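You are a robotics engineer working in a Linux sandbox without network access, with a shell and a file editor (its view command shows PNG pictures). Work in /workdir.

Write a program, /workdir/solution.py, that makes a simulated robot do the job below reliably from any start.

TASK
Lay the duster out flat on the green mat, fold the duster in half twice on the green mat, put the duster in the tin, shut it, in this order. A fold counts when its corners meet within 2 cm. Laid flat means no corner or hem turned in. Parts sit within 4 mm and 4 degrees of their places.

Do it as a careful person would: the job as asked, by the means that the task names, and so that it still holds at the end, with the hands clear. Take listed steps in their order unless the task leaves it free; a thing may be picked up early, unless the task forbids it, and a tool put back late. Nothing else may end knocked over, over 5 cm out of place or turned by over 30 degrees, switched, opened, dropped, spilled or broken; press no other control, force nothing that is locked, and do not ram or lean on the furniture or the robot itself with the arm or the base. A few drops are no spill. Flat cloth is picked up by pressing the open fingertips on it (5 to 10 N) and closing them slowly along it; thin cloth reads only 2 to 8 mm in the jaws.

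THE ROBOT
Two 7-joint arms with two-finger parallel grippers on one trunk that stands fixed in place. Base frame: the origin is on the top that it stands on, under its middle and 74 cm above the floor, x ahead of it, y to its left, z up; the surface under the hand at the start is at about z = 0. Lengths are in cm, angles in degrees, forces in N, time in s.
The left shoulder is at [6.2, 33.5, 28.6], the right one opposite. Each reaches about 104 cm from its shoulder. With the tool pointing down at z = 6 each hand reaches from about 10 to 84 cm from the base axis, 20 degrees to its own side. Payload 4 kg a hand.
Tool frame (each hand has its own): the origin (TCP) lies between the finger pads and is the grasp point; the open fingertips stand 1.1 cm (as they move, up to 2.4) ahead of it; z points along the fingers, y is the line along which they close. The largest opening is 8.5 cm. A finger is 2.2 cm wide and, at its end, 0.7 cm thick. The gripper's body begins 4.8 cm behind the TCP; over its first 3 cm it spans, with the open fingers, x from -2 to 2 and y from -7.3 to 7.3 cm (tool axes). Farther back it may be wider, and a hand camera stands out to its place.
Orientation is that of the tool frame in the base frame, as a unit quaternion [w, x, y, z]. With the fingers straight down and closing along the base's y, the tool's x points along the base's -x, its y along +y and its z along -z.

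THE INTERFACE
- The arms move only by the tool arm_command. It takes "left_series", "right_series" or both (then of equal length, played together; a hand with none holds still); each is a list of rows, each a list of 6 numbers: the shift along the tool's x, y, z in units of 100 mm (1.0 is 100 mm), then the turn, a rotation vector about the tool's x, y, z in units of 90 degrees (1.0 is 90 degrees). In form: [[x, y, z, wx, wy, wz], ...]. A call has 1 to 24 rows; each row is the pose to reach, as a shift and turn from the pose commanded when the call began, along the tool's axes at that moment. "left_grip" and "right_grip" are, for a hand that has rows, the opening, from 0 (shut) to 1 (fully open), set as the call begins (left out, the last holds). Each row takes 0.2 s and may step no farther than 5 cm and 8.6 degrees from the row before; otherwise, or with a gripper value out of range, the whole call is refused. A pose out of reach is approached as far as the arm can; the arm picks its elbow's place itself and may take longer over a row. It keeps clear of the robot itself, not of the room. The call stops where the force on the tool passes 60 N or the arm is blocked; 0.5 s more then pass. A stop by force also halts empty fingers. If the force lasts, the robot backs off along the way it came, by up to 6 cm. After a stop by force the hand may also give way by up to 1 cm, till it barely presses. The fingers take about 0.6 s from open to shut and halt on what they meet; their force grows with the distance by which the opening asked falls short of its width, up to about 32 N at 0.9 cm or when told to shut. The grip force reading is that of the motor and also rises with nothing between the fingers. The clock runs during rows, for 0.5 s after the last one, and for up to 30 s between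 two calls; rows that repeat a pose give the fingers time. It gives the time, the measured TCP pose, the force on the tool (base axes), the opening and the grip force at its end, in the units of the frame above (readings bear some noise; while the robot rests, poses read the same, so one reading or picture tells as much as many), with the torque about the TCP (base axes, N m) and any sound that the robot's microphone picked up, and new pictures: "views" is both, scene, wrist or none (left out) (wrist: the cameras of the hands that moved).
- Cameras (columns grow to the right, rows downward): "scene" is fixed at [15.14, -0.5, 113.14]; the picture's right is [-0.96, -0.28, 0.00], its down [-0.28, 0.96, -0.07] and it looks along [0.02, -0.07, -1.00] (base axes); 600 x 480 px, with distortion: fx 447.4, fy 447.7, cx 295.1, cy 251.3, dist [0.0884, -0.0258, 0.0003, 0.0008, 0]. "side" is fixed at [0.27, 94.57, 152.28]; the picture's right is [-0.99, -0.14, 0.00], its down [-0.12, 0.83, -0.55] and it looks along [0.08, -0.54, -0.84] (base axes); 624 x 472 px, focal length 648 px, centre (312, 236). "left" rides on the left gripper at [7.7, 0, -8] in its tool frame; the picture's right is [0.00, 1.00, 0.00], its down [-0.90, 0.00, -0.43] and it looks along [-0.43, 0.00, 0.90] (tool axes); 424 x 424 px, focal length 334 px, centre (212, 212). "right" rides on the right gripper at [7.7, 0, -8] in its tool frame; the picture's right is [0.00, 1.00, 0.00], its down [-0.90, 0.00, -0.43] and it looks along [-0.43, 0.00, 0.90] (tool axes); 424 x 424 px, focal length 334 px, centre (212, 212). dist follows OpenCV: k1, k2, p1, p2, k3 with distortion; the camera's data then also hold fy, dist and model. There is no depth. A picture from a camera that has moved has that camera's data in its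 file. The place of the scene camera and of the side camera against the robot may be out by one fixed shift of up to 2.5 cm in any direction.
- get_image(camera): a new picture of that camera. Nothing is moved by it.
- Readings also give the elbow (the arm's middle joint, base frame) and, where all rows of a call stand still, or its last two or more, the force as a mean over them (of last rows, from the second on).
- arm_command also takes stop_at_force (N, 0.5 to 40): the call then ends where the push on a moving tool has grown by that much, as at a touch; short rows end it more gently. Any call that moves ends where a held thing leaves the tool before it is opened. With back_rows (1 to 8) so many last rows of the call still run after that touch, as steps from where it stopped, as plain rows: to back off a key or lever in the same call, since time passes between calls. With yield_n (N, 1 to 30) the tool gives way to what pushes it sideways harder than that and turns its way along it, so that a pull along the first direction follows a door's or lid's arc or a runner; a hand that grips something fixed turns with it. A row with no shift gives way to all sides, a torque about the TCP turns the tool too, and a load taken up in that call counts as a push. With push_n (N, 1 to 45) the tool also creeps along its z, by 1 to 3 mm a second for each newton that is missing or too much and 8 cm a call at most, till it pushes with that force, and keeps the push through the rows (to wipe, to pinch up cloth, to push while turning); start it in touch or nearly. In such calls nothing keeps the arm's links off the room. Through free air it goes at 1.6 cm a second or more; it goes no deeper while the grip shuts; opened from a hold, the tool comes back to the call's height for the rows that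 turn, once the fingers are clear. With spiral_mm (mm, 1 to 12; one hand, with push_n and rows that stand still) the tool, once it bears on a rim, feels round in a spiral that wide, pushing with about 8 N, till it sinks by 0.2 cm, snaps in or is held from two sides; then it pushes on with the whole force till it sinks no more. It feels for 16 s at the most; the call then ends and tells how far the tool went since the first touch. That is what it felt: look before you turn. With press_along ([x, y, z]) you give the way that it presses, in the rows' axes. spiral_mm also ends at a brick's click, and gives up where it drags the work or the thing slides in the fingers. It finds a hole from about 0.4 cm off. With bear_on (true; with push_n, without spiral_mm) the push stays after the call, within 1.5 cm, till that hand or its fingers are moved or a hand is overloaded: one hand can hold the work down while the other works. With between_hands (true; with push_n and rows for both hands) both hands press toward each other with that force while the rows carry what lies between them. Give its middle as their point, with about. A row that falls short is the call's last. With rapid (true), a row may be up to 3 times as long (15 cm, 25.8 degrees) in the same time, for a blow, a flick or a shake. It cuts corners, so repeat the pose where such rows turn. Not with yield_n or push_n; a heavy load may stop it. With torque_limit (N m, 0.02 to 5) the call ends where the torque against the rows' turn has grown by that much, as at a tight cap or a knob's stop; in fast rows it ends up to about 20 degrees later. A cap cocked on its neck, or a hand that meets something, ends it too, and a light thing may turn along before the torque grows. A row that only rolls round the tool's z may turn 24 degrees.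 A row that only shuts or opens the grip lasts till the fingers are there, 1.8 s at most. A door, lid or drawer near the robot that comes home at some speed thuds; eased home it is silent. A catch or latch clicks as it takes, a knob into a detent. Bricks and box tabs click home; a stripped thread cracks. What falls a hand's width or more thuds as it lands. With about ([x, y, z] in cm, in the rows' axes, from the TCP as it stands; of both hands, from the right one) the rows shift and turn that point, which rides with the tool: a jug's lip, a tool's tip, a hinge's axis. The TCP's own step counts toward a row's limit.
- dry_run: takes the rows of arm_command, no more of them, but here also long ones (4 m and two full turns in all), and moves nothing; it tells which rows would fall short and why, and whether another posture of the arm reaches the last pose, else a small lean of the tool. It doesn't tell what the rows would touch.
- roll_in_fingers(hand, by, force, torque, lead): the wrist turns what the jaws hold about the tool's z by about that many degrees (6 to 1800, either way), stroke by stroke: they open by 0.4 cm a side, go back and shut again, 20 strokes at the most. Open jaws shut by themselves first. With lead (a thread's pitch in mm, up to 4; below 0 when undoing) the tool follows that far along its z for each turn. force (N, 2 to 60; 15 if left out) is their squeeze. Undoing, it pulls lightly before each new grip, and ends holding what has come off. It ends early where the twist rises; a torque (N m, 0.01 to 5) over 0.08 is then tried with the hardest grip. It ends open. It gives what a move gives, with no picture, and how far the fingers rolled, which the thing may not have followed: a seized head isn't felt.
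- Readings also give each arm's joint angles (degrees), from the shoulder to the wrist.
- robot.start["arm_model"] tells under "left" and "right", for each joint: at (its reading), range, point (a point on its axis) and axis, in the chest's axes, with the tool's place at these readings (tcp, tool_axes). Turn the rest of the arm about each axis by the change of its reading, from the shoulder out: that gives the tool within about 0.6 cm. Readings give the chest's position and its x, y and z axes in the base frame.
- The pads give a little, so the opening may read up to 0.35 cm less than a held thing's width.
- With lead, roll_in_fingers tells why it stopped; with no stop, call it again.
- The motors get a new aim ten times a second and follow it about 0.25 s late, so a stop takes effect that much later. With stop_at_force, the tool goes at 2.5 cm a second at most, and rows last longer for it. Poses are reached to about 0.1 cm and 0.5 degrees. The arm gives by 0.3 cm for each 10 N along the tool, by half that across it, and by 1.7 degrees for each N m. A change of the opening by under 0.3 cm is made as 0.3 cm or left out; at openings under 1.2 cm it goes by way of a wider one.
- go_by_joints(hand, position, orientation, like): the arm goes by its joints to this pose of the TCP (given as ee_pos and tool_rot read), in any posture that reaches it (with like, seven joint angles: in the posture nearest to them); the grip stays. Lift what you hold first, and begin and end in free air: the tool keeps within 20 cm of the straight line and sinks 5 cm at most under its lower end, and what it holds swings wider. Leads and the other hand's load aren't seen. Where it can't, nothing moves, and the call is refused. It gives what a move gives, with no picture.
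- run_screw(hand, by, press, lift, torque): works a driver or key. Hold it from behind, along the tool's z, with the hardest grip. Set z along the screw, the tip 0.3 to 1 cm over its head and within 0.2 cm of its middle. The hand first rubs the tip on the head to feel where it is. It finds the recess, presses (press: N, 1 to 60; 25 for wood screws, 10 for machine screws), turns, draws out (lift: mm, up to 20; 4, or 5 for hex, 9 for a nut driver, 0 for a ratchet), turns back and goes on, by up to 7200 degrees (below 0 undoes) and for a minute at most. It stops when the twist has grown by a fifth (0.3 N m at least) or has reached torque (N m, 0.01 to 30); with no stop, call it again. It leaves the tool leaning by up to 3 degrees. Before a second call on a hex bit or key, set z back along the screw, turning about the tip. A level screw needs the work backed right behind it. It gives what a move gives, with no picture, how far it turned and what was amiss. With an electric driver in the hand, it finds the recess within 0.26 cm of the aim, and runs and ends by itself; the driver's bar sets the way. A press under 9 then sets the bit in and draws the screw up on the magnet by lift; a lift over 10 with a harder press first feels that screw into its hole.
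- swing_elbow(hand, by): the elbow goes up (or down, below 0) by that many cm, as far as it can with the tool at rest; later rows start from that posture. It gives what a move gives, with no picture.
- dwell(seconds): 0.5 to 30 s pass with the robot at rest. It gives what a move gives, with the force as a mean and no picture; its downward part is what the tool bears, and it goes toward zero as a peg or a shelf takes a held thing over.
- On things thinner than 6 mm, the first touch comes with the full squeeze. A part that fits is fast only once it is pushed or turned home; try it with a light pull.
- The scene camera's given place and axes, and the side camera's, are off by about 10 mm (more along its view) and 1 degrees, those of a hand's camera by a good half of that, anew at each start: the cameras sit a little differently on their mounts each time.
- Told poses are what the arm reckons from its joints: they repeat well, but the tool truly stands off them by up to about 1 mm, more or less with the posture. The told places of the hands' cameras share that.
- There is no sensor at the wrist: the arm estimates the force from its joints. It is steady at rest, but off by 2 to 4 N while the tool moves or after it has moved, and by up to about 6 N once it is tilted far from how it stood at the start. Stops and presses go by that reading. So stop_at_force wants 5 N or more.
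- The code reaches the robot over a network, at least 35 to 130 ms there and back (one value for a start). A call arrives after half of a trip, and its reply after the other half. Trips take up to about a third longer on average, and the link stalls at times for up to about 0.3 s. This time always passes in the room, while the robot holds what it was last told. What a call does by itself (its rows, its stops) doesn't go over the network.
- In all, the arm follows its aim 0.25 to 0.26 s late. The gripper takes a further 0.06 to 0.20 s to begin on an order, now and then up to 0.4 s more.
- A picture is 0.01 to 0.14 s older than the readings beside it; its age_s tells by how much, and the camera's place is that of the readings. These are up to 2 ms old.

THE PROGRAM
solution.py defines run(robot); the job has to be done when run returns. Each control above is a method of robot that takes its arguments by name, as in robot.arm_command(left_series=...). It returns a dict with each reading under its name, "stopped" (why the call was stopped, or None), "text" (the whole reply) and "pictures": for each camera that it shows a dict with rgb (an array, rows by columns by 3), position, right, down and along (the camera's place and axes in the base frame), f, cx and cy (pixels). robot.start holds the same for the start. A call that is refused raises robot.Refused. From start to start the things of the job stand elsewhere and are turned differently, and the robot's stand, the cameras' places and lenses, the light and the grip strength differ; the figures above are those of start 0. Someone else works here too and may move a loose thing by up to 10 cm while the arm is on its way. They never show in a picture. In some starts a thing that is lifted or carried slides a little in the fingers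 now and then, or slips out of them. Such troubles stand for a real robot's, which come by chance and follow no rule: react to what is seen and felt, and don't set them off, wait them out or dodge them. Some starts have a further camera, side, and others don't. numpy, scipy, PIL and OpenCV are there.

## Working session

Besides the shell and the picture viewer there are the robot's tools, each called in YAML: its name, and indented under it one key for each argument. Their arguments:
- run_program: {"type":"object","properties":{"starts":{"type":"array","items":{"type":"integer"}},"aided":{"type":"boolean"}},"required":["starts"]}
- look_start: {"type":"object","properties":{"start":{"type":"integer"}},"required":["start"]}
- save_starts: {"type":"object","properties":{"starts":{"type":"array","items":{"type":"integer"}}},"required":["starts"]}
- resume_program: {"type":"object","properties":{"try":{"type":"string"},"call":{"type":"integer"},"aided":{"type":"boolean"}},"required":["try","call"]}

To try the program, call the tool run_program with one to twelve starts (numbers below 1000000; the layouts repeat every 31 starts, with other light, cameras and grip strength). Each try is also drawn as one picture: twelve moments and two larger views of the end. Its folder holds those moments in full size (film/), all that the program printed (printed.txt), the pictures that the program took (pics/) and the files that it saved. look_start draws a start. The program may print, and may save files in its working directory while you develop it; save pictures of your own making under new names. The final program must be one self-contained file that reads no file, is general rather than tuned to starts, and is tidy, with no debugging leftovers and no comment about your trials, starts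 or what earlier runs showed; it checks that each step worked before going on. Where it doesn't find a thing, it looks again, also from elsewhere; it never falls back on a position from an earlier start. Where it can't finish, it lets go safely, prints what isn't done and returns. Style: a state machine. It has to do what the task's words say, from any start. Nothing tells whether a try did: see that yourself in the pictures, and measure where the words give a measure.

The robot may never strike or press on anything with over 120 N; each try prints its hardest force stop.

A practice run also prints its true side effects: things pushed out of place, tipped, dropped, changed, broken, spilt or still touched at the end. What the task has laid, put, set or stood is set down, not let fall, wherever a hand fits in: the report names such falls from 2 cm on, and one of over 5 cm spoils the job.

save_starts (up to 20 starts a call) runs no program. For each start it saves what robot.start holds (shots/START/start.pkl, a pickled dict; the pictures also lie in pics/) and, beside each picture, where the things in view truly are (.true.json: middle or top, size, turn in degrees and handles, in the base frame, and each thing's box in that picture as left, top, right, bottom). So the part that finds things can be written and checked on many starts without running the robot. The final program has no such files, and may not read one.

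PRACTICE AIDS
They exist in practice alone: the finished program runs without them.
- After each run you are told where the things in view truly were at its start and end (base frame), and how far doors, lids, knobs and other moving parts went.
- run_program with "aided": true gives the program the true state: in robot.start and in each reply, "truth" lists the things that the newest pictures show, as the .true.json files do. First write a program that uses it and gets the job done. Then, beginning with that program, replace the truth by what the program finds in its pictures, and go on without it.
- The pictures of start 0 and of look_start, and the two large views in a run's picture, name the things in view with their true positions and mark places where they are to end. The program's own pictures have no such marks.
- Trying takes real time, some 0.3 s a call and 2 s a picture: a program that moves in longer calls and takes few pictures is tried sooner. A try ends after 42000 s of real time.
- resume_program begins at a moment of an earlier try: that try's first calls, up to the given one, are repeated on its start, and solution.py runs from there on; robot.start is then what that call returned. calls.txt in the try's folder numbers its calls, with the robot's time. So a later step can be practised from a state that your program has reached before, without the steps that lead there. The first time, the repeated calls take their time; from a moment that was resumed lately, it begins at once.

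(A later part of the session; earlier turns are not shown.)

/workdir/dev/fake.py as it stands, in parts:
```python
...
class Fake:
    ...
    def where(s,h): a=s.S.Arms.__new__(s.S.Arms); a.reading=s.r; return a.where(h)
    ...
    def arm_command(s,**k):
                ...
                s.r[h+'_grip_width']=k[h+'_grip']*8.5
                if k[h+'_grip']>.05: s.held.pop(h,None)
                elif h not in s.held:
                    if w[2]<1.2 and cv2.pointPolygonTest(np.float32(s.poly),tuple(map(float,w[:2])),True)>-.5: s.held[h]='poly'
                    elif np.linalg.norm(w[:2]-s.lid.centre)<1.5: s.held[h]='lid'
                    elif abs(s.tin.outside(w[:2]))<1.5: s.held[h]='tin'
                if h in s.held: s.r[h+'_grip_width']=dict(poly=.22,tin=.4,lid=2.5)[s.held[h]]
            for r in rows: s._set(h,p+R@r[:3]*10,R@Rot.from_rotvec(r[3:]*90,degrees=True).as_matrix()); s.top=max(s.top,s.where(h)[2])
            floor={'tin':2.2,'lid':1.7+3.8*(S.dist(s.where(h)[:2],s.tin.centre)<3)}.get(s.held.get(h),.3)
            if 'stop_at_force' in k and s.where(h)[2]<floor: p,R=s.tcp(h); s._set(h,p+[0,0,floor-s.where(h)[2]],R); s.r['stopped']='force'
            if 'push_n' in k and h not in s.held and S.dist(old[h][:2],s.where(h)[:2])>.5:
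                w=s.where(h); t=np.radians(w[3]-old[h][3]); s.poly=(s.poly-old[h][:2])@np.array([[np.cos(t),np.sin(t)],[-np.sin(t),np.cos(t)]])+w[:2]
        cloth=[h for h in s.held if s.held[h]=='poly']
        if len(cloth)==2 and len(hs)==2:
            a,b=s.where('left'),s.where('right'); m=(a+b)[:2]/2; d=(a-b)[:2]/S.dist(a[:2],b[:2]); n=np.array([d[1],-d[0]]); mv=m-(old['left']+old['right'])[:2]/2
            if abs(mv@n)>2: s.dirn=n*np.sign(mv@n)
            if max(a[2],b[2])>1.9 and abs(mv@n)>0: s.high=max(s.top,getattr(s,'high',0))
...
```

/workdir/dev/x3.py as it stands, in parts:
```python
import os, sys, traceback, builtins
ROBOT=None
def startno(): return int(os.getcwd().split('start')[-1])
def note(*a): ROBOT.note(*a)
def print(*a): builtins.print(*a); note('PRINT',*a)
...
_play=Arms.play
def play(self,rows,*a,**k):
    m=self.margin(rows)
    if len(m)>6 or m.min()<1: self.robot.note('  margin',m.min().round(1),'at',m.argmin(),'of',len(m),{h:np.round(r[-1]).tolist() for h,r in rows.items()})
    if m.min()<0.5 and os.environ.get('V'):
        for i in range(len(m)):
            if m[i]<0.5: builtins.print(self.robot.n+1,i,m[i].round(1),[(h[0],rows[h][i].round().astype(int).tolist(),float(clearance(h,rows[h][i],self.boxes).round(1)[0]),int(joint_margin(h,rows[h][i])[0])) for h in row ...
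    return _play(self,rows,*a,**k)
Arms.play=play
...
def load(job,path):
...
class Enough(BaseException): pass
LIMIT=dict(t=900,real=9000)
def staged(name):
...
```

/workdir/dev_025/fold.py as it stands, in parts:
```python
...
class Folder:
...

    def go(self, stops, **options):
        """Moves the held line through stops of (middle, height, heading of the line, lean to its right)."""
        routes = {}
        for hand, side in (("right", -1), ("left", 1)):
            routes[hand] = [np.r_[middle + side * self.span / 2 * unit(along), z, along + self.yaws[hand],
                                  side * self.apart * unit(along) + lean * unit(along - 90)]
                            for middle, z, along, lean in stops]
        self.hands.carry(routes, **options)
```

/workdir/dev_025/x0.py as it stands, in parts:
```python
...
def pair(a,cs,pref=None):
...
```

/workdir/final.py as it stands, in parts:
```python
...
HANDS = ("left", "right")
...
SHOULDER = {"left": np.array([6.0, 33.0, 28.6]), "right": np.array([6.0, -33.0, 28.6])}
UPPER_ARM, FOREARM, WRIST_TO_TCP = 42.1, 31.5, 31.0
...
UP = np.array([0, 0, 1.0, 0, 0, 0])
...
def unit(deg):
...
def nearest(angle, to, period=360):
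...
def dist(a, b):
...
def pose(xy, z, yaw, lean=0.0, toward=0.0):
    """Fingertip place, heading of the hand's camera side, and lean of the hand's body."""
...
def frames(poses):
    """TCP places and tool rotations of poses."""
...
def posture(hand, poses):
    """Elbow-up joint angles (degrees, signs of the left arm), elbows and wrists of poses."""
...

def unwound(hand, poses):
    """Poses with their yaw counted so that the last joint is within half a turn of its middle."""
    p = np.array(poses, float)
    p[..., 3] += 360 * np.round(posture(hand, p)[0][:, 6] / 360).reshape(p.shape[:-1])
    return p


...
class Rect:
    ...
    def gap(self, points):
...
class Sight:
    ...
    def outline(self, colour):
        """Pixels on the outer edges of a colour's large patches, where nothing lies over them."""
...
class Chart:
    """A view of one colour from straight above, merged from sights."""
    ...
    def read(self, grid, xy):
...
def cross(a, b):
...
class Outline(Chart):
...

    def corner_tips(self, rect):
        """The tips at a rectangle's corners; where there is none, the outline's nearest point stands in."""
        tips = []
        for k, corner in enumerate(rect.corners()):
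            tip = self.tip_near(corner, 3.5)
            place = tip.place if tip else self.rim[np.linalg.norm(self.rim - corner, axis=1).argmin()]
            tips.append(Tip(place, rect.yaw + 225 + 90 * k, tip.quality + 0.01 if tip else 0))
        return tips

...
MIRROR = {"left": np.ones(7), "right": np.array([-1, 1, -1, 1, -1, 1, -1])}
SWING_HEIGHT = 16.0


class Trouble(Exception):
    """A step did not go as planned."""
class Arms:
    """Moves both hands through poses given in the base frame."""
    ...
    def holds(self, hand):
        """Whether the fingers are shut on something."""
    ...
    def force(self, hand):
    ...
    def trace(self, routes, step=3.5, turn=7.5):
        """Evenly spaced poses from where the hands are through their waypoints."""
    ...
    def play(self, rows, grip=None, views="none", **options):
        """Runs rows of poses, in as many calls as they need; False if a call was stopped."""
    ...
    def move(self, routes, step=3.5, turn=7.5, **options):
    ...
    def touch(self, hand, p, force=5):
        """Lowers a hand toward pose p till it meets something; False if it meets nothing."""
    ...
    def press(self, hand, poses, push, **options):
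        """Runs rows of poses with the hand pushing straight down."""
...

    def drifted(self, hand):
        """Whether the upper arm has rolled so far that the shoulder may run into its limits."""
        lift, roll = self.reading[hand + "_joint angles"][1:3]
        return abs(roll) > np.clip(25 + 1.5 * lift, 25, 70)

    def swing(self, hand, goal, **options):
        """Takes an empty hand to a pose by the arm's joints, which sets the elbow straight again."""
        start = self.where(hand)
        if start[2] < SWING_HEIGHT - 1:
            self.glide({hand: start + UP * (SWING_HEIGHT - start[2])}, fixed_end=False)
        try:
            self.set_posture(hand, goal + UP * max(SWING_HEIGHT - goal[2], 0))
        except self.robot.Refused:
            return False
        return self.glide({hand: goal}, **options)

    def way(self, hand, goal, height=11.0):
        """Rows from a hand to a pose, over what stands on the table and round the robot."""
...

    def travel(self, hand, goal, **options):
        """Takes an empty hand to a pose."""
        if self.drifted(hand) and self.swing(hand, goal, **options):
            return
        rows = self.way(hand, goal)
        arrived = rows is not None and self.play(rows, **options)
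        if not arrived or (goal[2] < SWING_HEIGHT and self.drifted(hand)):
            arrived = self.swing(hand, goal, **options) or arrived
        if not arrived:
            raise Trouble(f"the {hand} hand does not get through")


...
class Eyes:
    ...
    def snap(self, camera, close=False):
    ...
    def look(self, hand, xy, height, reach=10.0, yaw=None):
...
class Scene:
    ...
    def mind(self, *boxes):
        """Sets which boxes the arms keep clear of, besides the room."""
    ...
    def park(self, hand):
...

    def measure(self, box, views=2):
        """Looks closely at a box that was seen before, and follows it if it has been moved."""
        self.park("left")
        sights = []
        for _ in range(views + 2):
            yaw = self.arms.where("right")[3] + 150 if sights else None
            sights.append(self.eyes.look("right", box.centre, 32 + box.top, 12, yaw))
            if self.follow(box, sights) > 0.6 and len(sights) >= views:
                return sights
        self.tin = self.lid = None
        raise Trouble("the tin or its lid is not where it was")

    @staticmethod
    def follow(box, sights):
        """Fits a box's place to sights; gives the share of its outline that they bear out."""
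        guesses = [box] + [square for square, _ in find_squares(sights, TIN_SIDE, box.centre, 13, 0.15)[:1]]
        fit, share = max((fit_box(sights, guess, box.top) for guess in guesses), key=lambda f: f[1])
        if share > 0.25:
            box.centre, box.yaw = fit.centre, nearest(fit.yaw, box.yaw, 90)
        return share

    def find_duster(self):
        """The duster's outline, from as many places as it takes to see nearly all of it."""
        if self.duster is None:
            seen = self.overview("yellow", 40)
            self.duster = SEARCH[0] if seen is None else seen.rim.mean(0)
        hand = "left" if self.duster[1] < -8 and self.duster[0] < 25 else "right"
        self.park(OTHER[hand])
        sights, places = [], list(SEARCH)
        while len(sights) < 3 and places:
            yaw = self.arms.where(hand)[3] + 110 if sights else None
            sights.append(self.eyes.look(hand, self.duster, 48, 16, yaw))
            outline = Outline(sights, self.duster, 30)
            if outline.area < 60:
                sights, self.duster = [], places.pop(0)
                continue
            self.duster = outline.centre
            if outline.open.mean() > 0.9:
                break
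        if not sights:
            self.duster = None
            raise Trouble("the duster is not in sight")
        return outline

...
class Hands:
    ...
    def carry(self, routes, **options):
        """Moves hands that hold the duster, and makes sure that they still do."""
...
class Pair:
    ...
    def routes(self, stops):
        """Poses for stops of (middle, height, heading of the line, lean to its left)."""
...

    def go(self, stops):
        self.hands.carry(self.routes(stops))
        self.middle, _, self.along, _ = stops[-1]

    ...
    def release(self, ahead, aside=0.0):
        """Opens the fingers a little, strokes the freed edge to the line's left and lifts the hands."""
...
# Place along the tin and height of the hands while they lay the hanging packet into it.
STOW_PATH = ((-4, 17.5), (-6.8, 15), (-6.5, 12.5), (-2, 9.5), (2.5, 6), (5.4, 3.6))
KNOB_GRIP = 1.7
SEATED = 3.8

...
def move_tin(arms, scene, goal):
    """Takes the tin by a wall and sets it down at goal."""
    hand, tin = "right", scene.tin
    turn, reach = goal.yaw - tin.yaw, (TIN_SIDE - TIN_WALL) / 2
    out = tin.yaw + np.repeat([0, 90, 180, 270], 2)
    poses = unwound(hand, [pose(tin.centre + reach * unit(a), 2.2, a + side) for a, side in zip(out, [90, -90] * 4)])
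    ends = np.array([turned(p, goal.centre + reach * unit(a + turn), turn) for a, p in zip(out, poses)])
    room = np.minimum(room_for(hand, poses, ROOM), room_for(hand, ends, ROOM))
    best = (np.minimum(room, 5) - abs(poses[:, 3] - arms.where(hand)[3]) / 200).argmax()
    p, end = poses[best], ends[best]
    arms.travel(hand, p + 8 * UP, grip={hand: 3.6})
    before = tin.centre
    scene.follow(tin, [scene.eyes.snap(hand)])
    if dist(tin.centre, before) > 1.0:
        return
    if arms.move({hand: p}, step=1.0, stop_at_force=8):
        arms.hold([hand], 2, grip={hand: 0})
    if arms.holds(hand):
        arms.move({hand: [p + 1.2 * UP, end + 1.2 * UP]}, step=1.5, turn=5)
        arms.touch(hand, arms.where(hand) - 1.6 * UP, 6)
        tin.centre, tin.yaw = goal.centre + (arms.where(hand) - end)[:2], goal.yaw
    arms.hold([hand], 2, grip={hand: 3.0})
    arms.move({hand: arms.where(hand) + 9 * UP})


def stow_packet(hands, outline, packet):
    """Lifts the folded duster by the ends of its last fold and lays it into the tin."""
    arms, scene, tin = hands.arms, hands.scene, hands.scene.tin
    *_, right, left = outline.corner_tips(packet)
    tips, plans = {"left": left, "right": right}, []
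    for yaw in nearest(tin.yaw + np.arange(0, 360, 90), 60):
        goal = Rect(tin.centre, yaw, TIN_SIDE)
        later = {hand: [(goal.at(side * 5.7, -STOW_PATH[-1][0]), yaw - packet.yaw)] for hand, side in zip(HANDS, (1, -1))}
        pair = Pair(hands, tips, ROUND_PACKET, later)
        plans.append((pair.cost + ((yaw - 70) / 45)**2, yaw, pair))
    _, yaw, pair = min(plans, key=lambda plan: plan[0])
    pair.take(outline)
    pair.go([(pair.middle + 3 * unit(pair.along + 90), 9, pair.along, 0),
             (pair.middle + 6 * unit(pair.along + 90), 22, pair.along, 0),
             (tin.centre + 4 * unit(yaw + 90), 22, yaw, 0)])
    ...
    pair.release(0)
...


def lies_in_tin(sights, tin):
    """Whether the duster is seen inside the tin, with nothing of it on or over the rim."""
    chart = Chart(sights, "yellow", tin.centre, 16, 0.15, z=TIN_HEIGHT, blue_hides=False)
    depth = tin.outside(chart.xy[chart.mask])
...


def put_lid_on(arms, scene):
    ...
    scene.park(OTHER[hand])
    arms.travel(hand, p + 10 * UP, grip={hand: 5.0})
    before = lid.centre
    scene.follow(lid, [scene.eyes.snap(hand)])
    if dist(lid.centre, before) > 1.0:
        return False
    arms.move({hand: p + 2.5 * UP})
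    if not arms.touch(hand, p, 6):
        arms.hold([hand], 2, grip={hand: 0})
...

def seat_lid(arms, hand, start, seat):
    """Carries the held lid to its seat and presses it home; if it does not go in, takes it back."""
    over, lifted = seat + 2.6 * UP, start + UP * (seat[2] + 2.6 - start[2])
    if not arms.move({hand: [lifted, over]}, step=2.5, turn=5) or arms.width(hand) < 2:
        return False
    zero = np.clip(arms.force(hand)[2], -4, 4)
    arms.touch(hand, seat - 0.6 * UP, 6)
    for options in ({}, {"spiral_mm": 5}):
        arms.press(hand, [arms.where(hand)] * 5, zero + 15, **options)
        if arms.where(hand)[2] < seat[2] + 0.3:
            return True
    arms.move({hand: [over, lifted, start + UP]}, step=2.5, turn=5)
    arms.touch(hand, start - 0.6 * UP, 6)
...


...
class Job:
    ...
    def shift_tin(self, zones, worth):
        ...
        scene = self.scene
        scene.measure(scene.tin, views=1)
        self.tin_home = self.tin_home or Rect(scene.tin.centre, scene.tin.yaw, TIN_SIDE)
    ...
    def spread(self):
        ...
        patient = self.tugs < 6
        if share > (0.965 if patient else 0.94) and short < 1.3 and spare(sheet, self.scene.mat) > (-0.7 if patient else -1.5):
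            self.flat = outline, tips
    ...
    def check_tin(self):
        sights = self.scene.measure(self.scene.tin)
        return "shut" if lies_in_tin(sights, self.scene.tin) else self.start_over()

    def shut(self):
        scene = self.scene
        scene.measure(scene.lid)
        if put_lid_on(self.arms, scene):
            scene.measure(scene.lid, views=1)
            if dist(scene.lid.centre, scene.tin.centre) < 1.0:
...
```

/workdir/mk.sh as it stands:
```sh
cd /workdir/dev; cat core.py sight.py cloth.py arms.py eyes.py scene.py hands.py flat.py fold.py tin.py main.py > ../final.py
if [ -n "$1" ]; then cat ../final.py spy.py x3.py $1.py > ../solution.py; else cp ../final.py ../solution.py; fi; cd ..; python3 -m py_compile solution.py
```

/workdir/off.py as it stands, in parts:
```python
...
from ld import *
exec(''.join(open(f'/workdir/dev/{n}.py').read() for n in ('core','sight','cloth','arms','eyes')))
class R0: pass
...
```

```bash
cd /workdir && for s in 4 19 20; do echo "== $s"; python3 lg.py 027_start$s 33 60| grep -v "^  # {"; done; python3 lg.py 027_start8 52 70| grep -v "^  # {"; grep -l "leant" runs/*/log.txt runs/*/calls.txt runs/*/printed.txt 2>/dev/null
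```

```text
== 4

33 t85.5   |r [28.1 -41.77 14.14] F [-0.5 0.0 0.6] w 4.99 0.0 B tin [41.3 -15.0 2.5] -140.0 0 B tin lid [27.8 -41.8 1.8] -78.0 0
  # == follow [R([28.05, -41.86] 11.5 [18.6, 18.6] t1.5) [.]] -> 0.79
34 t86.8   |r [28.08 -41.83 6.54] F [-0.9 -1.3 0.3] w 4.99 0.1 M0.7
35 t88.3 saf: 6  |r [28.08 -41.8 4.11] F [-1.8 -0.7 0.7] w 4.99 0.2 M0.7
36 t89.7 right: 0.0  |r [28.1 -41.8 4.12] F [-0.6 -1.3 0.8] w 2.83 40.7 M2.3
37 t93.5   |r [41.42 -14.47 10.56] F [-1.0 -2.1 -0.9] w 2.83 40.9 M0.4
38 t95.4 saf: 6 STOP |r [41.57 -14.43 8.39] F [-0.9 -0.4 1.2] w 2.83 40.8
39 t97.0 push_n: 14.1  |r [41.58 -14.42 8.39] F [-2.5 -1.8 11.9] w 2.83 40.8
40 t113.8 push_n: 14.1, spiral_mm: 5 ['the right tool went since the first touch: [0.5, 0.31, -0.51]'] |r [42.09 -14.11 7.88] F [-3.3 0.1 5.8] w 2.81 41.2
  # == seat_lid [. right [27.9, -41.8, 1.8, -0.3, 4.8, 0.2] [41.4, -14.6, 5.6, 27.6, 4.2, 2.4]] -> True M0.7
41 t115.4 right: 0.58  |r [42.09 -14.13 7.87] F [-0.8 -0.4 0.0] w 5.04 0.0
42 t116.5   |r [42.05 -14.16 15.73] F [-0.2 0.0 -0.8] w 5.04 0.1
  # == put_lid_on [. .] -> True
43 t117.9 right: 1.0  |r [37.14 -17.01 21.75] F [-0.4 -0.7 -0.1] w 8.52 0.0
44 t118.7   |r [37.19 -17.0 21.79] F [-0.1 -0.2 0.5] w 8.52 0.0 B tin [41.6 -14.3 2.5] -144.0 0 B tin lid [41.8 -14.3 6.1] -54.0 0
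  # 
== 19

33 t90.9   |r [29.7 -43.91 6.54] F [-1.3 1.1 -0.4] w 5.0 0.0 M0.7
34 t92.5 saf: 6  |r [29.82 -43.97 4.11] F [-1.1 0.3 -0.1] w 5.0 0.0 M0.7
35 t93.8 right: 0.0  |r [29.81 -43.97 4.13] F [-0.5 0.3 0.7] w 2.84 26.0 M2.9
36 t97.6   |r [32.26 -16.77 10.51] F [-0.4 0.6 -1.7] w 2.84 26.0 M0.4
37 t99.3 saf: 6 STOP |r [32.34 -16.82 8.88] F [0.2 0.7 -2.0] w 2.88 25.7
38 t100.8 push_n: 13.3  |r [32.26 -16.8 8.73] F [-2.0 0.6 12.4] w 2.88 26.1
39 t117.6 push_n: 13.3, spiral_mm: 5 ['the right tool went since the first touch: [0.53, 0.23, -0.41]'] |r [32.82 -16.56 8.33] F [-2.7 0.6 6.4] w 2.84 26.1 M1.7
40 t121.3   |r [29.83 -44.05 5.09] F [-0.9 0.1 -2.0] w 2.84 25.7 M0.1
41 t122.7 saf: 6  |r [29.85 -44.0 3.66] F [0.2 1.8 1.7] w 2.8 25.8
  # == seat_lid [. right [29.6, -44.1, 1.8, 30.0, 4.3, 2.5] [32.0, -16.9, 5.6, 17.4, 4.8, 1.5]] -> False M0.3
42 t123.9 right: 0.58  |r [29.85 -43.89 3.55] F [-0.8 1.0 -0.2] w 5.0 0.0
43 t125.0   |r [29.76 -43.86 11.64] F [-0.3 0.0 -0.8] w 5.0 0.1
  # == put_lid_on [. .] -> False M1.9
44 t127.5 right: 1.0  |r [27.26 -16.88 21.77] F [1.3 -0.1 1.2] w 8.52 0.0
45 t128.2   |r [27.29 -16.92 21.73] F [0.9 0.0 0.7] w 8.52 0.1 B tin [32.5 -17.6 2.5] -90.0 0 B tin lid [29.7 -44.1 1.8] 11.0 0
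  # 
== 20

33 t87.0   |r [39.82 -37.27 6.51] F [0.3 1.4 0.2] w 4.99 0.0 M0.6
34 t88.8 saf: 6  |r [39.68 -37.18 3.96] F [0.0 0.3 0.2] w 4.99 0.1 M0.6
35 t90.6 right: 0.0  |r [39.78 -37.19 4.0] F [0.4 1.9 -0.8] w 2.85 36.6 M2.7
36 t95.2   |r [48.9 1.97 10.23] F [0.6 0.0 -1.6] w 2.85 36.6 M0.3
37 t97.0 saf: 6 STOP |r [48.97 2.07 9.02] F [-0.1 0.2 -0.8] w 2.85 36.0
38 t98.5 push_n: 13.4  |r [48.98 2.06 9.02] F [-3.5 -1.1 12.0] w 2.85 36.6
39 t115.3 push_n: 13.4, spiral_mm: 5 ['the right tool went since the first touch: [0.84, -0.19, -0.4]'] |r [49.81 1.88 8.64] F [-0.4 1.1 4.3] w 2.79 34.5 M1.6
40 t120.1   |r [39.67 -37.18 4.75] F [-1.2 0.8 -1.3] w 2.79 34.2 M-0.0
41 t121.6 saf: 6 STOP |r [39.82 -37.24 3.66] F [1.1 -0.6 0.2] w 2.79 33.8
  # == seat_lid [. right [39.8, -37.2, 1.7, 74.8, 0.2, -0.0] [49.0, 2.0, 5.5, 34.2, 0.1, -0.1]] -> False M0.3
42 t123.0 right: 0.58  |r [39.81 -37.24 3.66] F [-0.1 -0.6 -0.5] w 5.08 0.1
43 t124.3   |r [39.73 -37.21 11.7] F [-0.4 1.4 -0.5] w 5.08 0.0
  # == put_lid_on [. .] -> False M8.3
44 t127.2 right: 1.0  |r [47.91 -2.83 21.78] F [-0.4 -0.1 0.2] w 8.53 0.1
45 t128.0   |r [47.91 -2.85 21.87] F [0.0 -0.4 -0.1] w 8.53 0.0 B tin [48.6 1.3 2.5] 81.0 0 B tin lid [39.7 -37.2 1.8] -140.0 0
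  # 

52 t110.5 right: 1.0  |r [37.6 -36.98 24.48] F [0.6 -3.6 -1.0] w 8.53 0.1
53 t111.2   |r [37.6 -36.99 24.5] F [0.6 -3.6 -1.0] w 8.53 0.1 B tin [35.1 -1.1 2.7] 165.0 1 B tin lid [37.7 -36.8 1.8] -156.0 0
  # == follow [R([37.65, -36.82] 24.1 [18.5, 18.5] t1.5) [. .]] -> 1.00
  # lid R([37.65, -36.82] 24.1 [18.5, 18.5] t1.5) {'name': 'tin lid', 'centre': [37.7, -36.8, 1.8], 'size': [18.8, 18.8, 3.5], 'yaw': -156.0, 'tilt': 0, 'foot_top_z': [0.0, 3.5]} M7.4
54 t113.7 right: 0.58  |r [37.6 -36.77 14.06] F [2.3 -4.3 1.0] w 5.0 0.0
55 t114.4   |r [37.59 -36.77 14.05] F [1.5 -3.7 0.9] w 5.0 0.1 B tin [35.1 -1.1 2.7] 165.0 1 B tin lid [37.7 -36.8 1.8] -156.0 0
  # == follow [R([37.71, -36.95] 24.1 [18.5, 18.5] t1.5) [.]] -> 0.83
56 t115.9   |r [37.64 -36.79 6.43] F [1.1 -2.3 0.4] w 5.0 0.2 M0.6
57 t117.4 saf: 6  |r [37.68 -36.82 4.04] F [1.4 -2.1 1.3] w 5.0 0.1 M0.6
58 t119.0 right: 0.0  |r [37.67 -36.82 4.03] F [1.4 -2.2 1.3] w 0.0 33.3 M0.6
59 t120.5 right: 0.58  |r [37.67 -36.82 4.02] F [1.4 -2.1 1.4] w 5.04 0.0
60 t121.7   |r [37.59 -36.8 12.12] F [0.4 -3.3 -0.3] w 5.04 0.2
  # == put_lid_on [. .] -> False M6.6
61 t125.0 right: 1.0  |r [32.6 3.02 21.79] F [2.6 -3.7 0.0] w 8.53 0.1
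62 t125.7   |r [32.57 3.02 21.86] F [2.3 -3.5 -0.6] w 8.53 0.1 B tin [35.1 -1.1 2.7] 165.0 1 B tin lid [33.6 -46.0 1.8] -162.0 0
  # 
runs/027_start3/log.txt
```

```bash
cd /workdir && head -c 900 runs/027_start3/calls.txt; echo; sed -n 28,30p runs/027_start3/calls.txt | cut -c1-400; python3 - <<'EOF'
import pickle
s=pickle.load(open('shots/3/start.pkl','rb'))
import json; print(json.dumps(s['arm_model'])[:2600])
EOF
```

```text
1 8.2 s go_by_joints
2 8.3 s get_image
3 10.7 s arm_command
4 11.5 s arm_command
5 14.8 s arm_command
6 18.0 s arm_command
7 18.8 s arm_command
8 22.2 s arm_command
9 23.1 s arm_command
10 31.3 s arm_command
11 35.9 s arm_command
12 37.5 s arm_command
13 43.7 s go_by_joints
14 44.5 s arm_command
15 45.4 s arm_command
16 48.9 s arm_command
17 52.3 s arm_command
18 53.1 s arm_command
19 57.0 s arm_command
20 57.8 s arm_command
21 62.1 s go_by_joints
22 63.0 s arm_command
23 63.8 s arm_command
24 69.3 s arm_command
25 70.1 s arm_command
26 72.3 s arm_command
27 73.1 s arm_command
28 79.1 s arm_command
29 84.2 s go_by_joints
30 85.0 s arm_command
31 85.8 s arm_command
32 87.6 s arm_command
33 88.4 s arm_command
34 89.9 s arm_command
35 91.5 s arm_command
36 92.9 s arm_command
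37 96.3 s arm_command
38 98.3 s arm_command
39 99.9 s arm_command
40 116.7 s arm_command
41 119.0 s arm_command
42 12
28 79.1 s arm_command
29 84.2 s go_by_joints
30 85.0 s arm_command
{"left": {"at": [43.05, 24.16, -6.99, 83.22, 2.99, 72.79, 129.71], "range": [[-175.0, 175.0], [-126.0, 126.0], [-175.0, 175.0], [2.0, 145.0], [-175.0, 175.0], [-117.0, 117.0], [-175.0, 175.0]], "point": [[6.0, 33.0, -12.83], [6.37, 33.39, 0.0], [13.09, 27.98, 19.2], [18.9, 21.69, 38.43], [31.13, 5.95, 32.3], [37.58, -1.85, 29.16], [37.57, -1.86, 12.42]], "axis": [[0.0, 0.0, -1.0], [0.6826, 0.7308, 0.0], [0.2991, -0.2794, 0.9124], [0.7587, 0.6496, -0.0498], [0.61, -0.7352, -0.2956], [0.7696, 0.6386, 0.0001], [0.0002, -0.0001, -1.0]], "slides": [false, false, false, false, false, false, false], "tcp": [37.57, -1.86, -1.79], "tool_axes": [[-1.0, 0.0004, -0.0002], [0.0004, 1.0, -0.0001], [0.0002, -0.0001, -1.0]]}, "right": {"at": [23.09, 28.11, 64.59, 79.43, -25.2, 87.79, -140.39], "range": [[-175.0, 175.0], [-126.0, 126.0], [-175.0, 175.0], [2.0, 145.0], [-175.0, 175.0], [-117.0, 117.0], [-175.0, 175.0]], "point": [[6.0, -33.0, -12.83], [6.21, -33.49, 0.0], [15.58, -30.19, 18.56], [25.05, -25.85, 36.85], [41.46, -38.68, 35.81], [49.63, -45.41, 35.42], [49.67, -45.41, 18.67]], "axis": [[0.0, 0.0, 1.0], [-0.3923, 0.9199, 0.0], [-0.4333, -0.1848, -0.8821], [0.5646, 0.7073, -0.4255], [-0.7701, 0.6369, 0.0368], [0.6373, 0.7706, 0.0001], [-0.0013, 0.001, 1.0]], "slides": [false, false, false, false, false, false, false], "tcp": [49.68, -45.43, 4.47], "tool_axes": [[-1.0, -0.0003, -0.0013], [-0.0003, 1.0, -0.001], [0.0013, -0.001, -1.0]]}}
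```

```bash
cd /workdir && cat > drift.py <<'EOF'
import re,glob,pickle,numpy as np
from scipy.spatial.transform import Rotation as Rot
M=pickle.load(open('shots/3/start.pkl','rb'))['arm_model']
def fk(h,q):
    m=M[h]; R=np.eye(3); t=np.zeros(3); P=[];A=[]
    for a,p,d in zip(np.array(m['axis']),np.array(m['point']),np.array(q)-m['at']):
        P.append(R@p+t); A.append(R@a); r=Rot.from_rotvec(a*d,degrees=True).as_matrix(); t=t+R@(p-r@p); R=R@r
    return R@m['tcp']+t,R@np.array(m['tool_axes']).T,np.array(P),np.array(A)
D=[]
for f in glob.glob('runs/02[0-7]*/log.txt')+glob.glob('runs/01[4-9]*/log.txt'):
    last={};kind=None
    for l in open(f):
        m=re.match(r'(\d+) (\w+) t=',l)
        if m: kind=m[2]; n=m[1]; stop='stopped' in l or 'reach' in l
        m=re.match(r'    ([lr]) .* q (\[.*?\])',l)
        if m:
            h={'l':'left','r':'right'}[m[1]]; q=np.array(eval(m[2]),float)
            if h in last and kind=='arm_' and not stop and abs(q-last[h]).max()>25: D.append((f,n,h,last[h],q))
            last[h]=q
print(len(D))
def sim(h,q0,q1,W,k=0,N=30):
    p0,R0,_,_=fk(h,q0); p1,R1,_,_=fk(h,q1)
    # yaw change by integrating along the joint line
    Rs=[fk(h,q0+(q1-q0)*s)[1] for s in np.linspace(0,1,13)]; y=np.unwrap([np.arctan2(R[1,0],R[0,0]) for R in Rs]); dy=y[-1]-y[0]
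    rest=Rot.from_matrix(Rot.from_euler('z',-dy).as_matrix()@R1@R0.T).as_rotvec(); q=q0.copy()
    for s in np.linspace(0,1,N+1)[1:]:
        pt=p0+(p1-p0)*s; Rt=Rot.from_euler('z',dy*s).as_matrix()@Rot.from_rotvec(rest*s).as_matrix()@R0
        p,R,P,A=fk(h,q); J=np.vstack([np.cross(A,p-P).T/100,A.T]); e=np.r_[(pt-p)/100,Rot.from_matrix(Rt@R.T).as_rotvec()]
        q=q+np.degrees(W*(np.linalg.pinv(J*W)@e))
    return q,np.degrees(dy)
import random; random.seed(0); random.shuffle(D); E=[]
for f,n,h,a,b in D[:150]:
    q,dy=sim(h,a,b,np.ones(7)); E.append((b[2]-a[2],q[2]-a[2],dy,a[1],a[2]))
E=np.array(E); print(np.corrcoef(E[:,0],E[:,1]),np.std(E[:,0]),np.std(E[:,0]-E[:,1]),np.percentile(abs(E[:,0]-E[:,1]),[50,90,100])); print(E[np.argsort(-abs(E[:,0]-E[:,1]))[:12]].round())
EOF
python3 drift.py
```

```text
499
[[1.         0.94399837]
 [0.94399837 1.        ]] 29.16154316904371 9.634625635632474 [ 1.22621733  8.04979215 65.20863727]
[[ -33.  -98.   90.  -34.   -9.]
 [  -7.   42.  150.   13.   43.]
 [ -51.   -4.   66.   16.   74.]
 [ -87.  -56.   29.  -35.  -14.]
 [  66.   39.  106.  -36.   -2.]
 [  27.    1.  165.   13.    4.]
 [  59.   39.  105.  -38.    4.]
 [  23.    5. -166.   60.  -82.]
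 [ -19.  -36.   89.  -33.   -6.]
 [  17.    3.  -91.   45.  -65.]
 [ -23.  -11.  -62.   30.   16.]
 [ -27.  -17.    7.   18.  -12.]]
```

```bash
cd /workdir && cat > sub.py <<'EOF'
def sub(f,a,b):
    f='/workdir/dev/'+f+'.py'; s=open(f).read(); assert s.count(a)==1,(f,a,s.count(a)); open(f,'w').write(s.replace(a,b))
def cut(f,a,b,new):
    f='/workdir/dev/'+f+'.py'; s=open(f).read(); assert s.count(a)==1,(f,a,s.count(a)); i=s.index(a); j=s.index(b,i+1) if b else len(s); open(f,'w').write(s[:i]+new+s[j:])
EOF
python3 - <<'EOF'
from sub import *
sub('core','''def unwound(hand, poses):''','''def foresee(hand, angles, poses):
    """Joint angles and elbows along poses, each reached with the least motion of the joints, as the arm does it."""
    signs = [-1, 1, 1, 1, 1, 1, 1]
    q, course = np.radians(angles) * signs, []
    for wrist, goal in zip(posture(hand, poses)[2], frames(poses)[1] * [-1, -1, 1]):
        for _ in range(2):
            rot, axes = np.eye(3), []
            for k, angle in enumerate(q):
                axes.append(rot[:, 2 - k % 2])
                rot = Rot.from_rotvec(angle * axes[-1]).as_matrix() @ rot
            elbow, fore = SHOULDER[hand] + UPPER_ARM * axes[2], FOREARM * axes[4]
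            levers = [elbow + fore - SHOULDER[hand]] * 3 + [fore] + [0 * fore] * 3
            error = np.r_[wrist - elbow - fore, Rot.from_matrix(goal @ rot.T).as_rotvec()]
            q = q + np.linalg.pinv(np.c_[np.cross(axes, levers), axes].T) @ error
        course.append(np.r_[np.degrees(q) * signs, elbow])
    return np.hsplit(np.array(course), [7])


def unwound(hand, poses):''')
cut('arms','    def drifted(self, hand):','    def swing(','''    def strain(self, hand, poses):
        """Whether the elbow would come near a wall along poses, and whether it would stray from being straight up."""
        angles, elbows = foresee(hand, self.reading[hand + "_joint angles"] * MIRROR[hand], poses)
        _, lift, roll, *_ = angles[-1]
        return (min(box.gap(elbows).min() for box in self.boxes) < ELBOW_ROOM,
                abs(roll) > np.clip(25 + 1.5 * lift, 25, 70) or (abs(angles) > JOINT_LIMITS - 2).any())

''')
cut('arms','    def travel(self',None,'''    def travel(self, hand, goal, **options):
        """Takes an empty hand to a pose."""
        rows = self.way(hand, goal)
        if rows and not any(self.strain(hand, rows[hand])) and self.play(rows, **options):
            return
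        if not self.swing(hand, goal, **options):
            rows = self.way(hand, goal)
            if not rows or self.strain(hand, rows[hand])[0] or not self.play(rows, **options):
                raise Trouble(f"the {hand} hand does not get through")
''')
sub('arms','SWING_HEIGHT = 16.0\n','JOINT_LIMITS = np.array([175, 126, 175, 145, 175, 117, 175])\nELBOW_ROOM = 12.0\nSWING_HEIGHT = 16.0\n')
cut('scene','    def measure(self, box','    @staticmethod','''    def measure(self, box):
        """Looks closely at a box that was seen before, and follows it if it has been moved."""
        self.park("left")
        for turn in (None, None, 120):
            sight = self.eyes.look("right", box.centre, 32 + box.top, 12, turn and self.arms.where("right")[3] + turn)
            before = box.centre
            if self.follow(box, [sight]) > 0.6 and dist(box.centre, before) < 4:
                return sight
        self.tin = self.lid = None
        raise Trouble("the tin or its lid is not where it was")

''')
sub('main','scene.measure(scene.tin, views=1)','scene.measure(scene.tin)')
sub('main','scene.measure(scene.lid, views=1)','scene.measure(scene.lid)')
sub('main','''        sights = self.scene.measure(self.scene.tin)
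        return "shut" if lies_in_tin(sights, self.scene.tin)''','''        sight = self.scene.measure(self.scene.tin)
        return "shut" if lies_in_tin(sight, self.scene.tin)''')
sub('tin','def lies_in_tin(sights, tin):','def lies_in_tin(sight, tin):')
sub('tin','chart = Chart(sights, "yellow", tin.centre','chart = Chart([sight], "yellow", tin.centre')
sub('tin','''    arms.travel(hand, p + 8 * UP, grip={hand: 3.6})
    before = tin.centre
    scene.follow(tin, [scene.eyes.snap(hand)])
    if dist(tin.centre, before) > 1.0:
        return
''','''    arms.travel(hand, p + 5 * UP, grip={hand: 3.6})
''')
sub('tin','''    arms.travel(hand, p + 10 * UP, grip={hand: 5.0})
    before = lid.centre
    scene.follow(lid, [scene.eyes.snap(hand)])
    if dist(lid.centre, before) > 1.0:
        return False
    arms.move({hand: p + 2.5 * UP})
''','''    arms.travel(hand, p + 4 * UP, grip={hand: 5.0})
''')
sub('tin','SEATED = 3.8','SEATED = 4.3')
cut('tin','def seat_lid',None,'''def seat_lid(arms, hand, start, seat):
    """Carries the held lid to its seat and presses it home; if it does not go in, takes it back."""
    over, lifted = seat + 1.8 * UP, start + UP * (seat[2] + 1.8 - start[2])
    carried = arms.move({hand: [lifted, over]}, step=2.5, turn=5)
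    zero = np.clip(arms.force(hand)[2], -4, 4)
    if carried and arms.touch(hand, seat - 0.9 * UP, 6) and abs(arms.where(hand)[2] - seat[2]) < 0.25:
        arms.press(hand, [arms.where(hand)] * 3, zero + 10)
        return True
    if arms.holds(hand) and arms.move({hand: [arms.where(hand) + 1.5 * UP, lifted, start + UP]}, step=2.5, turn=5):
        arms.touch(hand, start - 0.9 * UP, 6)
    return False
''')
EOF
cat >> drift.py <<'EOF'
exec(''.join(open(f'dev/{n}.py').read() for n in ('core','sight','cloth','arms')))
a=pose((31.85,-29.3),21,0); q0=np.array([45,5,18,120,18,66,-126.])
p0,R0,_,_=fk('right',q0); x,y,z,w=Rot.from_matrix(R0).as_quat(); A=Arms.__new__(Arms); A.reading={'right_ee_pos':p0+[0,0,28.6],'right_tool_rot':[w,x,y,z],'right_joint angles':q0.tolist()}
rows=A.trace({'right':np.array([30,-38,21,60,-10,-17.])})['right']; print(A.where('right').round()); an,el=foresee('right',q0*MIRROR['right'],rows); print((an*MIRROR['right']).round()[::4],el.round()[::4],an[-1].round())
EOF
sed -i 's/D\[:150\]/D[:3]/' drift.py; python3 drift.py | tail -18
```

```text
499
[[1.         0.99986353]
 [0.99986353 1.        ]] 27.18251071716682 0.5724203291097837 [0.3127264  0.88832053 1.03221907]
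[[ 22.  21. -37.  16.  -7.]
 [-33. -33.  96.  33. -18.]
 [ 27.  27.  91.  19.  18.]]
[ 32. -30.  21. -90.   0.  20.]
[[  44.    4.   18.  121.   17.   65. -117.]
 [  39.   -2.   21.  124.   14.   60.  -80.]
 [  37.   -7.   29.  127.   10.   56.  -39.]
 [  39.  -11.   41.  128.    5.   54.    2.]
 [  47.  -15.   58.  129.    2.   53.   40.]
 [  59.  -27.   71.  128.    9.   55.   66.]] [[  8. -31.  71.]
 [  5. -34.  71.]
 [  2. -36.  70.]
 [ -0. -38.  70.]
 [ -2. -41.  69.]
 [ -4. -50.  66.]] [-59. -27. -71. 128.  -9.  55. -66.]
```

```bash
cd /workdir && python3 - <<'EOF'
from sub import *
sub('arms','ELBOW_ROOM = 12.0','ELBOW_ROOM = 14.0')
sub('hands','''    def go(self, stops):
        self.hands.carry(self.routes(stops))''','''    def go(self, stops, **options):
        self.hands.carry(self.routes(stops), **options)''')
cut('tin','    pair.go([(pair.middle + 3 * unit(pair.along + 90), 9','def lies_in_tin','''    pair.go([(pair.middle + ahead * unit(pair.along + 90), z, pair.along, 0) for ahead, z in ((3, 9), (6, 22))])
    scene.mind(scene.lid)
    scene.duster = tin.centre
    for _ in range(3):
        pair.go([(pair.middle, 22, pair.along, 0), (tin.centre + 4 * unit(yaw + 90), 22, yaw, 0)])
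        scene.follow(tin, [hands.eyes.snap(hand) for hand in HANDS])
        yaw, aim = nearest(tin.yaw, yaw, 90), tin.centre
        stops = [(aim + ahead * unit(yaw - 90), z, yaw, 0) for ahead, z in STOW_PATH]
        pair.go(stops[:-2])
        if scene.follow(tin, [hands.eyes.snap(hand) for hand in HANDS]) > 0.2 and dist(tin.centre, aim) < 1.2:
            break
    pair.go(stops[-2:], stop_at_force=12)
    pair.release(0)
    scene.mind(tin, scene.lid)


''')
sub('tin','STOW_PATH = ((-4, 17.5),','STOW_PATH = ((-4, 22), (-4, 17.5),')
sub('tin','arms, scene, tin = hands.arms, hands.scene, hands.scene.tin','scene, tin = hands.scene, hands.scene.tin')
sub('x3',"    return _play(self,rows,*a,**k)","    if len(rows)==2 and not a and 'views' not in k and VIEWS: k['views']='both'\n    return _play(self,rows,*a,**k)")
sub('x3',"ROBOT=None\n","ROBOT=None; VIEWS=not os.environ.get('V')\n")
sub('x3',"real=9000","real=4500")
sub('main','''        if share > (0.965 if patient else 0.94) and short < 1.3 and spare''','''        square = short < 1.3 and all(tip.quality > 0.4 or not outline.shows(tip.place, 2.5) for tip in tips)
        if share > (0.965 if patient else 0.94) and square and spare''')
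sub('cloth','''    def corner_tips(self, rect):''','''    def shows(self, place, within):
        """Whether nothing hides the outline near a place."""
        return self.open[np.linalg.norm(self.rim - place, axis=1) < within].all()

    def corner_tips(self, rect):''')
sub('scene','outline.open.mean() > 0.9','outline.open.mean() > 0.95')
EOF
sh mk.sh full; for n in 3 19; do V=1 timeout 280 python3 dev/fake.py $n 2>&1 | grep -v ' -1.[23] ' | cut -c1-150 > f$n.txt & done; wait; cat f3.txt f19.txt | awk '!/^[0-9]+ [0-9]+ 0\.[2-5]/'
```

```text
STATE find_things 0 0
STATE make_room 22 30.6
26 2 0.1 [('r', [31, -12, 5, 107, 0, 0], 0.1, 15)]
26 3 -0.7 [('r', [31, -12, 4, 107, 0, 0], -0.7, 15)]
STATE make_room 31 44.8
STATE spread 33 47.4
STATE spread 50 73.4
STATE spread 79 121.2
STATE spread 91 139.0
STATE spread 104 164.8
STATE fold_once 111 181.0
STATE fold_twice 134 221.2
151 3 -0.2 [('l', [29, 1, 3, -46, -1, 1], 6.6, 18)]
151 4 -0.4 [('l', [29, 1, 1, -46, -1, 1], 5.1, 15)]
152 0 -0.3 [('l', [29, 1, 1, -46, -1, 1], 4.7, 15)]
152 1 -0.3 [('l', [29, 1, 0, -46, -1, 1], 4.3, 14)]
152 2 -0.2 [('l', [29, 1, 0, -46, -1, 1], 3.8, 13)]
152 3 -0.0 [('l', [29, 1, 0, -46, -1, 1], 3.4, 12)]
153 0 -0.2 [('l', [29, 1, 0, -46, -1, 1], 4.1, 14)]
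153 1 -0.2 [('l', [29, 1, 0, -46, -1, 1], 4.1, 14)]
154 0 -0.2 [('l', [29, 1, 0, -46, -1, 1], 4.1, 14)]
154 1 -0.2 [('l', [29, 1, 0, -46, -1, 1], 4.1, 14)]
154 2 -0.2 [('l', [29, 1, 0, -46, -1, 1], 4.1, 14)]
155 0 -0.1 [('l', [29, 1, 0, -46, -1, 1], 4.1, 14)]
155 1 -0.1 [('l', [29, 1, 0, -46, -1, 1], 4.1, 14)]
155 2 -0.1 [('l', [29, 1, 0, -46, -1, 1], 4.1, 14)]
156 0 -0.2 [('l', [29, 1, 1, -46, -1, 1], 4.7, 15)]
STATE check_folds 160 260.8
STATE put_back 165 267.2
169 2 0.1 [('r', [45, -10, 5, 90, 0, 0], 0.1, 31)]
169 3 -0.7 [('r', [45, -10, 4, 90, 0, 0], -0.7, 30)]
171 2 -0.6 [('r', [42, -10, 3, 93, 0, 0], -0.6, 26)]
STATE put_back 174 282.2
STATE stow 176 284.8
191 1 0.1 [('l', [29, 15, 7, -36, -2, 1], 10.5, 8)]
192 5 0.0 [('l', [29, 15, -1, -36, -2, 1], 2.5, -2)]
STATE check_tin 207 328.6
STATE shut 212 332.8
221 3 -0.3 [('r', [32, -34, 1, 75, 0, 0], -0.3, 1)]
STATE check_tin 223 353.8
STATE shut 225 357.0
234 3 -0.3 [('r', [32, -34, 1, 75, 0, 0], -0.3, 1)]
STATE check_tin 236 377.6
STATE shut 238 380.8
247 3 -0.3 [('r', [32, -34, 1, 75, 0, 0], -0.3, 1)]
STATE check_tin 249 401.4
STATE shut 251 404.6
260 3 -0.3 [('r', [32, -34, 1, 75, 0, 0], -0.3, 1)]
STATE check_tin 262 425.2
STATE shut 264 428.4
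273 3 -0.3 [('r', [32, -34, 1, 75, 0, 0], -0.3, 1)]
STATE check_tin 275 449.0
STATE shut 277 452.2
286 3 -0.3 [('r', [32, -34, 1, 75, 0, 0], -0.3, 1)]
STATE check_tin 288 472.8
STATE shut 290 476.0
299 3 -0.3 [('r', [32, -34, 1, 75, 0, 0], -0.3, 1)]
STATE check_tin 301 496.6
STATE shut 303 499.8
312 3 -0.3 [('r', [32, -34, 1, 75, 0, 0], -0.3, 1)]
STATE check_tin 314 520.4
STATE shut 316 523.6
325 3 -0.3 [('r', [32, -34, 1, 75, 0, 0], -0.3, 1)]
STATE check_tin 327 544.2
STATE shut 329 547.4
338 3 -0.3 [('r', [32, -34, 1, 75, 0, 0], -0.3, 1)]
STATE check_tin 340 568.0
STATE shut 342 571.2
351 3 -0.3 [('r', [32, -34, 1, 75, 0, 0], -0.3, 1)]
STATE check_tin 353 591.8
STATE shut 355 595.0
364 3 -0.3 [('r', [32, -34, 1, 75, 0, 0], -0.3, 1)]
STATE check_tin 366 615.6
STATE shut 368 618.8
377 3 -0.3 [('r', [32, -34, 1, 75, 0, 0], -0.3, 1)]
STATE check_tin 379 639.4
STATE shut 381 642.6
390 3 -0.3 [('r', [32, -34, 1, 75, 0, 0], -0.3, 1)]
STATE check_tin 392 663.2
STATE shut 394 666.4
403 3 -0.3 [('r', [32, -34, 1, 75, 0, 0], -0.3, 1)]
STATE check_tin 405 687.0
STATE shut 407 690.2
416 3 -0.3 [('r', [32, -34, 1, 75, 0, 0], -0.3, 1)]
STATE check_tin 418 710.8
STATE shut 420 714.0
429 3 -0.3 [('r', [32, -34, 1, 75, 0, 0], -0.3, 1)]
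Not done: putting it in the tin, shutting the tin
sim 735 cpu 35
STATE find_things 0 0
STATE make_room 22 30.6
26 2 0.1 [('r', [41, -17, 5, 91, 0, 0], 0.1, 24)]
26 3 -0.7 [('r', [41, -17, 4, 91, 0, 0], -0.7, 22)]
28 2 -0.7 [('r', [44, -18, 3, 91, 0, 0], -0.7, 24)]
STATE make_room 31 44.0
STATE spread 33 46.6
STATE spread 50 72.0
STATE spread 80 120.8
STATE spread 92 137.8
STATE spread 105 163.6
STATE fold_once 112 179.8
STATE fold_twice 135 220.0
STATE check_folds 161 259.2
STATE put_back 166 264.8
170 2 0.1 [('r', [49, -21, 5, 91, 0, 0], 0.1, 30)]
170 3 -0.7 [('r', [49, -21, 4, 91, 0, 0], -0.7, 29)]
STATE put_back 175 279.4
STATE stow 177 282.0
STATE check_tin 206 327.2
STATE shut 211 331.4
221 3 -0.2 [('r', [30, -44, 1, 30, 4, 2], -0.2, 5)]
STATE check_tin 223 350.6
STATE shut 225 353.8
235 3 -0.2 [('r', [30, -44, 1, 30, 4, 2], -0.2, 5)]
STATE check_tin 237 373.0
STATE shut 239 376.2
249 3 -0.2 [('r', [30, -44, 1, 30, 4, 2], -0.2, 5)]
STATE check_tin 251 395.4
STATE shut 253 398.6
263 3 -0.2 [('r', [30, -44, 1, 30, 4, 2], -0.2, 5)]
STATE check_tin 265 417.8
STATE shut 267 421.0
277 3 -0.2 [('r', [30, -44, 1, 30, 4, 2], -0.2, 5)]
STATE check_tin 279 440.2
STATE shut 281 443.4
291 3 -0.2 [('r', [30, -44, 1, 30, 4, 2], -0.2, 5)]
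STATE check_tin 293 462.6
STATE shut 295 465.8
305 3 -0.2 [('r', [30, -44, 1, 30, 4, 2], -0.2, 5)]
STATE check_tin 307 485.0
STATE shut 309 488.2
319 3 -0.2 [('r', [30, -44, 1, 30, 4, 2], -0.2, 5)]
STATE check_tin 321 507.4
STATE shut 323 510.6
333 3 -0.2 [('r', [30, -44, 1, 30, 4, 2], -0.2, 5)]
STATE check_tin 335 529.8
STATE shut 337 533.0
347 3 -0.2 [('r', [30, -44, 1, 30, 4, 2], -0.2, 5)]
STATE check_tin 349 552.2
STATE shut 351 555.4
361 3 -0.2 [('r', [30, -44, 1, 30, 4, 2], -0.2, 5)]
STATE check_tin 363 574.6
STATE shut 365 577.8
375 3 -0.2 [('r', [30, -44, 1, 30, 4, 2], -0.2, 5)]
STATE check_tin 377 597.0
STATE shut 379 600.2
389 3 -0.2 [('r', [30, -44, 1, 30, 4, 2], -0.2, 5)]
STATE check_tin 391 619.4
STATE shut 393 622.6
403 3 -0.2 [('r', [30, -44, 1, 30, 4, 2], -0.2, 5)]
STATE check_tin 405 641.8
STATE shut 407 645.0
417 3 -0.2 [('r', [30, -44, 1, 30, 4, 2], -0.2, 5)]
STATE check_tin 419 664.2
STATE shut 421 667.4
431 3 -0.2 [('r', [30, -44, 1, 30, 4, 2], -0.2, 5)]
STATE check_tin 433 686.6
STATE shut 435 689.8
445 3 -0.2 [('r', [30, -44, 1, 30, 4, 2], -0.2, 5)]
Not done: putting it in the tin, shutting the tin
sim 709 cpu 35
```

```bash
cd /workdir && sed -i "s/'lid':1.7+3.8/'lid':1.7+4.3/" dev/fake.py && V=1 timeout 280 python3 dev/fake.py 24 2>&1 | grep -v '^[0-9]' | tr '\n' ';'
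```

```text
STATE find_things 0 0;STATE make_room 22 30.6;STATE make_room 31 44.4;STATE spread 33 47.0;STATE spread 51 74.8;STATE spread 81 123.4;STATE fold_once 86 128.2;STATE fold_twice 109 168.2;STATE check_folds 135 207.2;STATE put_back 140 212.8;STATE put_back 149 228.2;STATE stow 151 230.8;STATE check_tin 180 276.0;STATE shut 185 279.8;sim 300 cpu 26;
```

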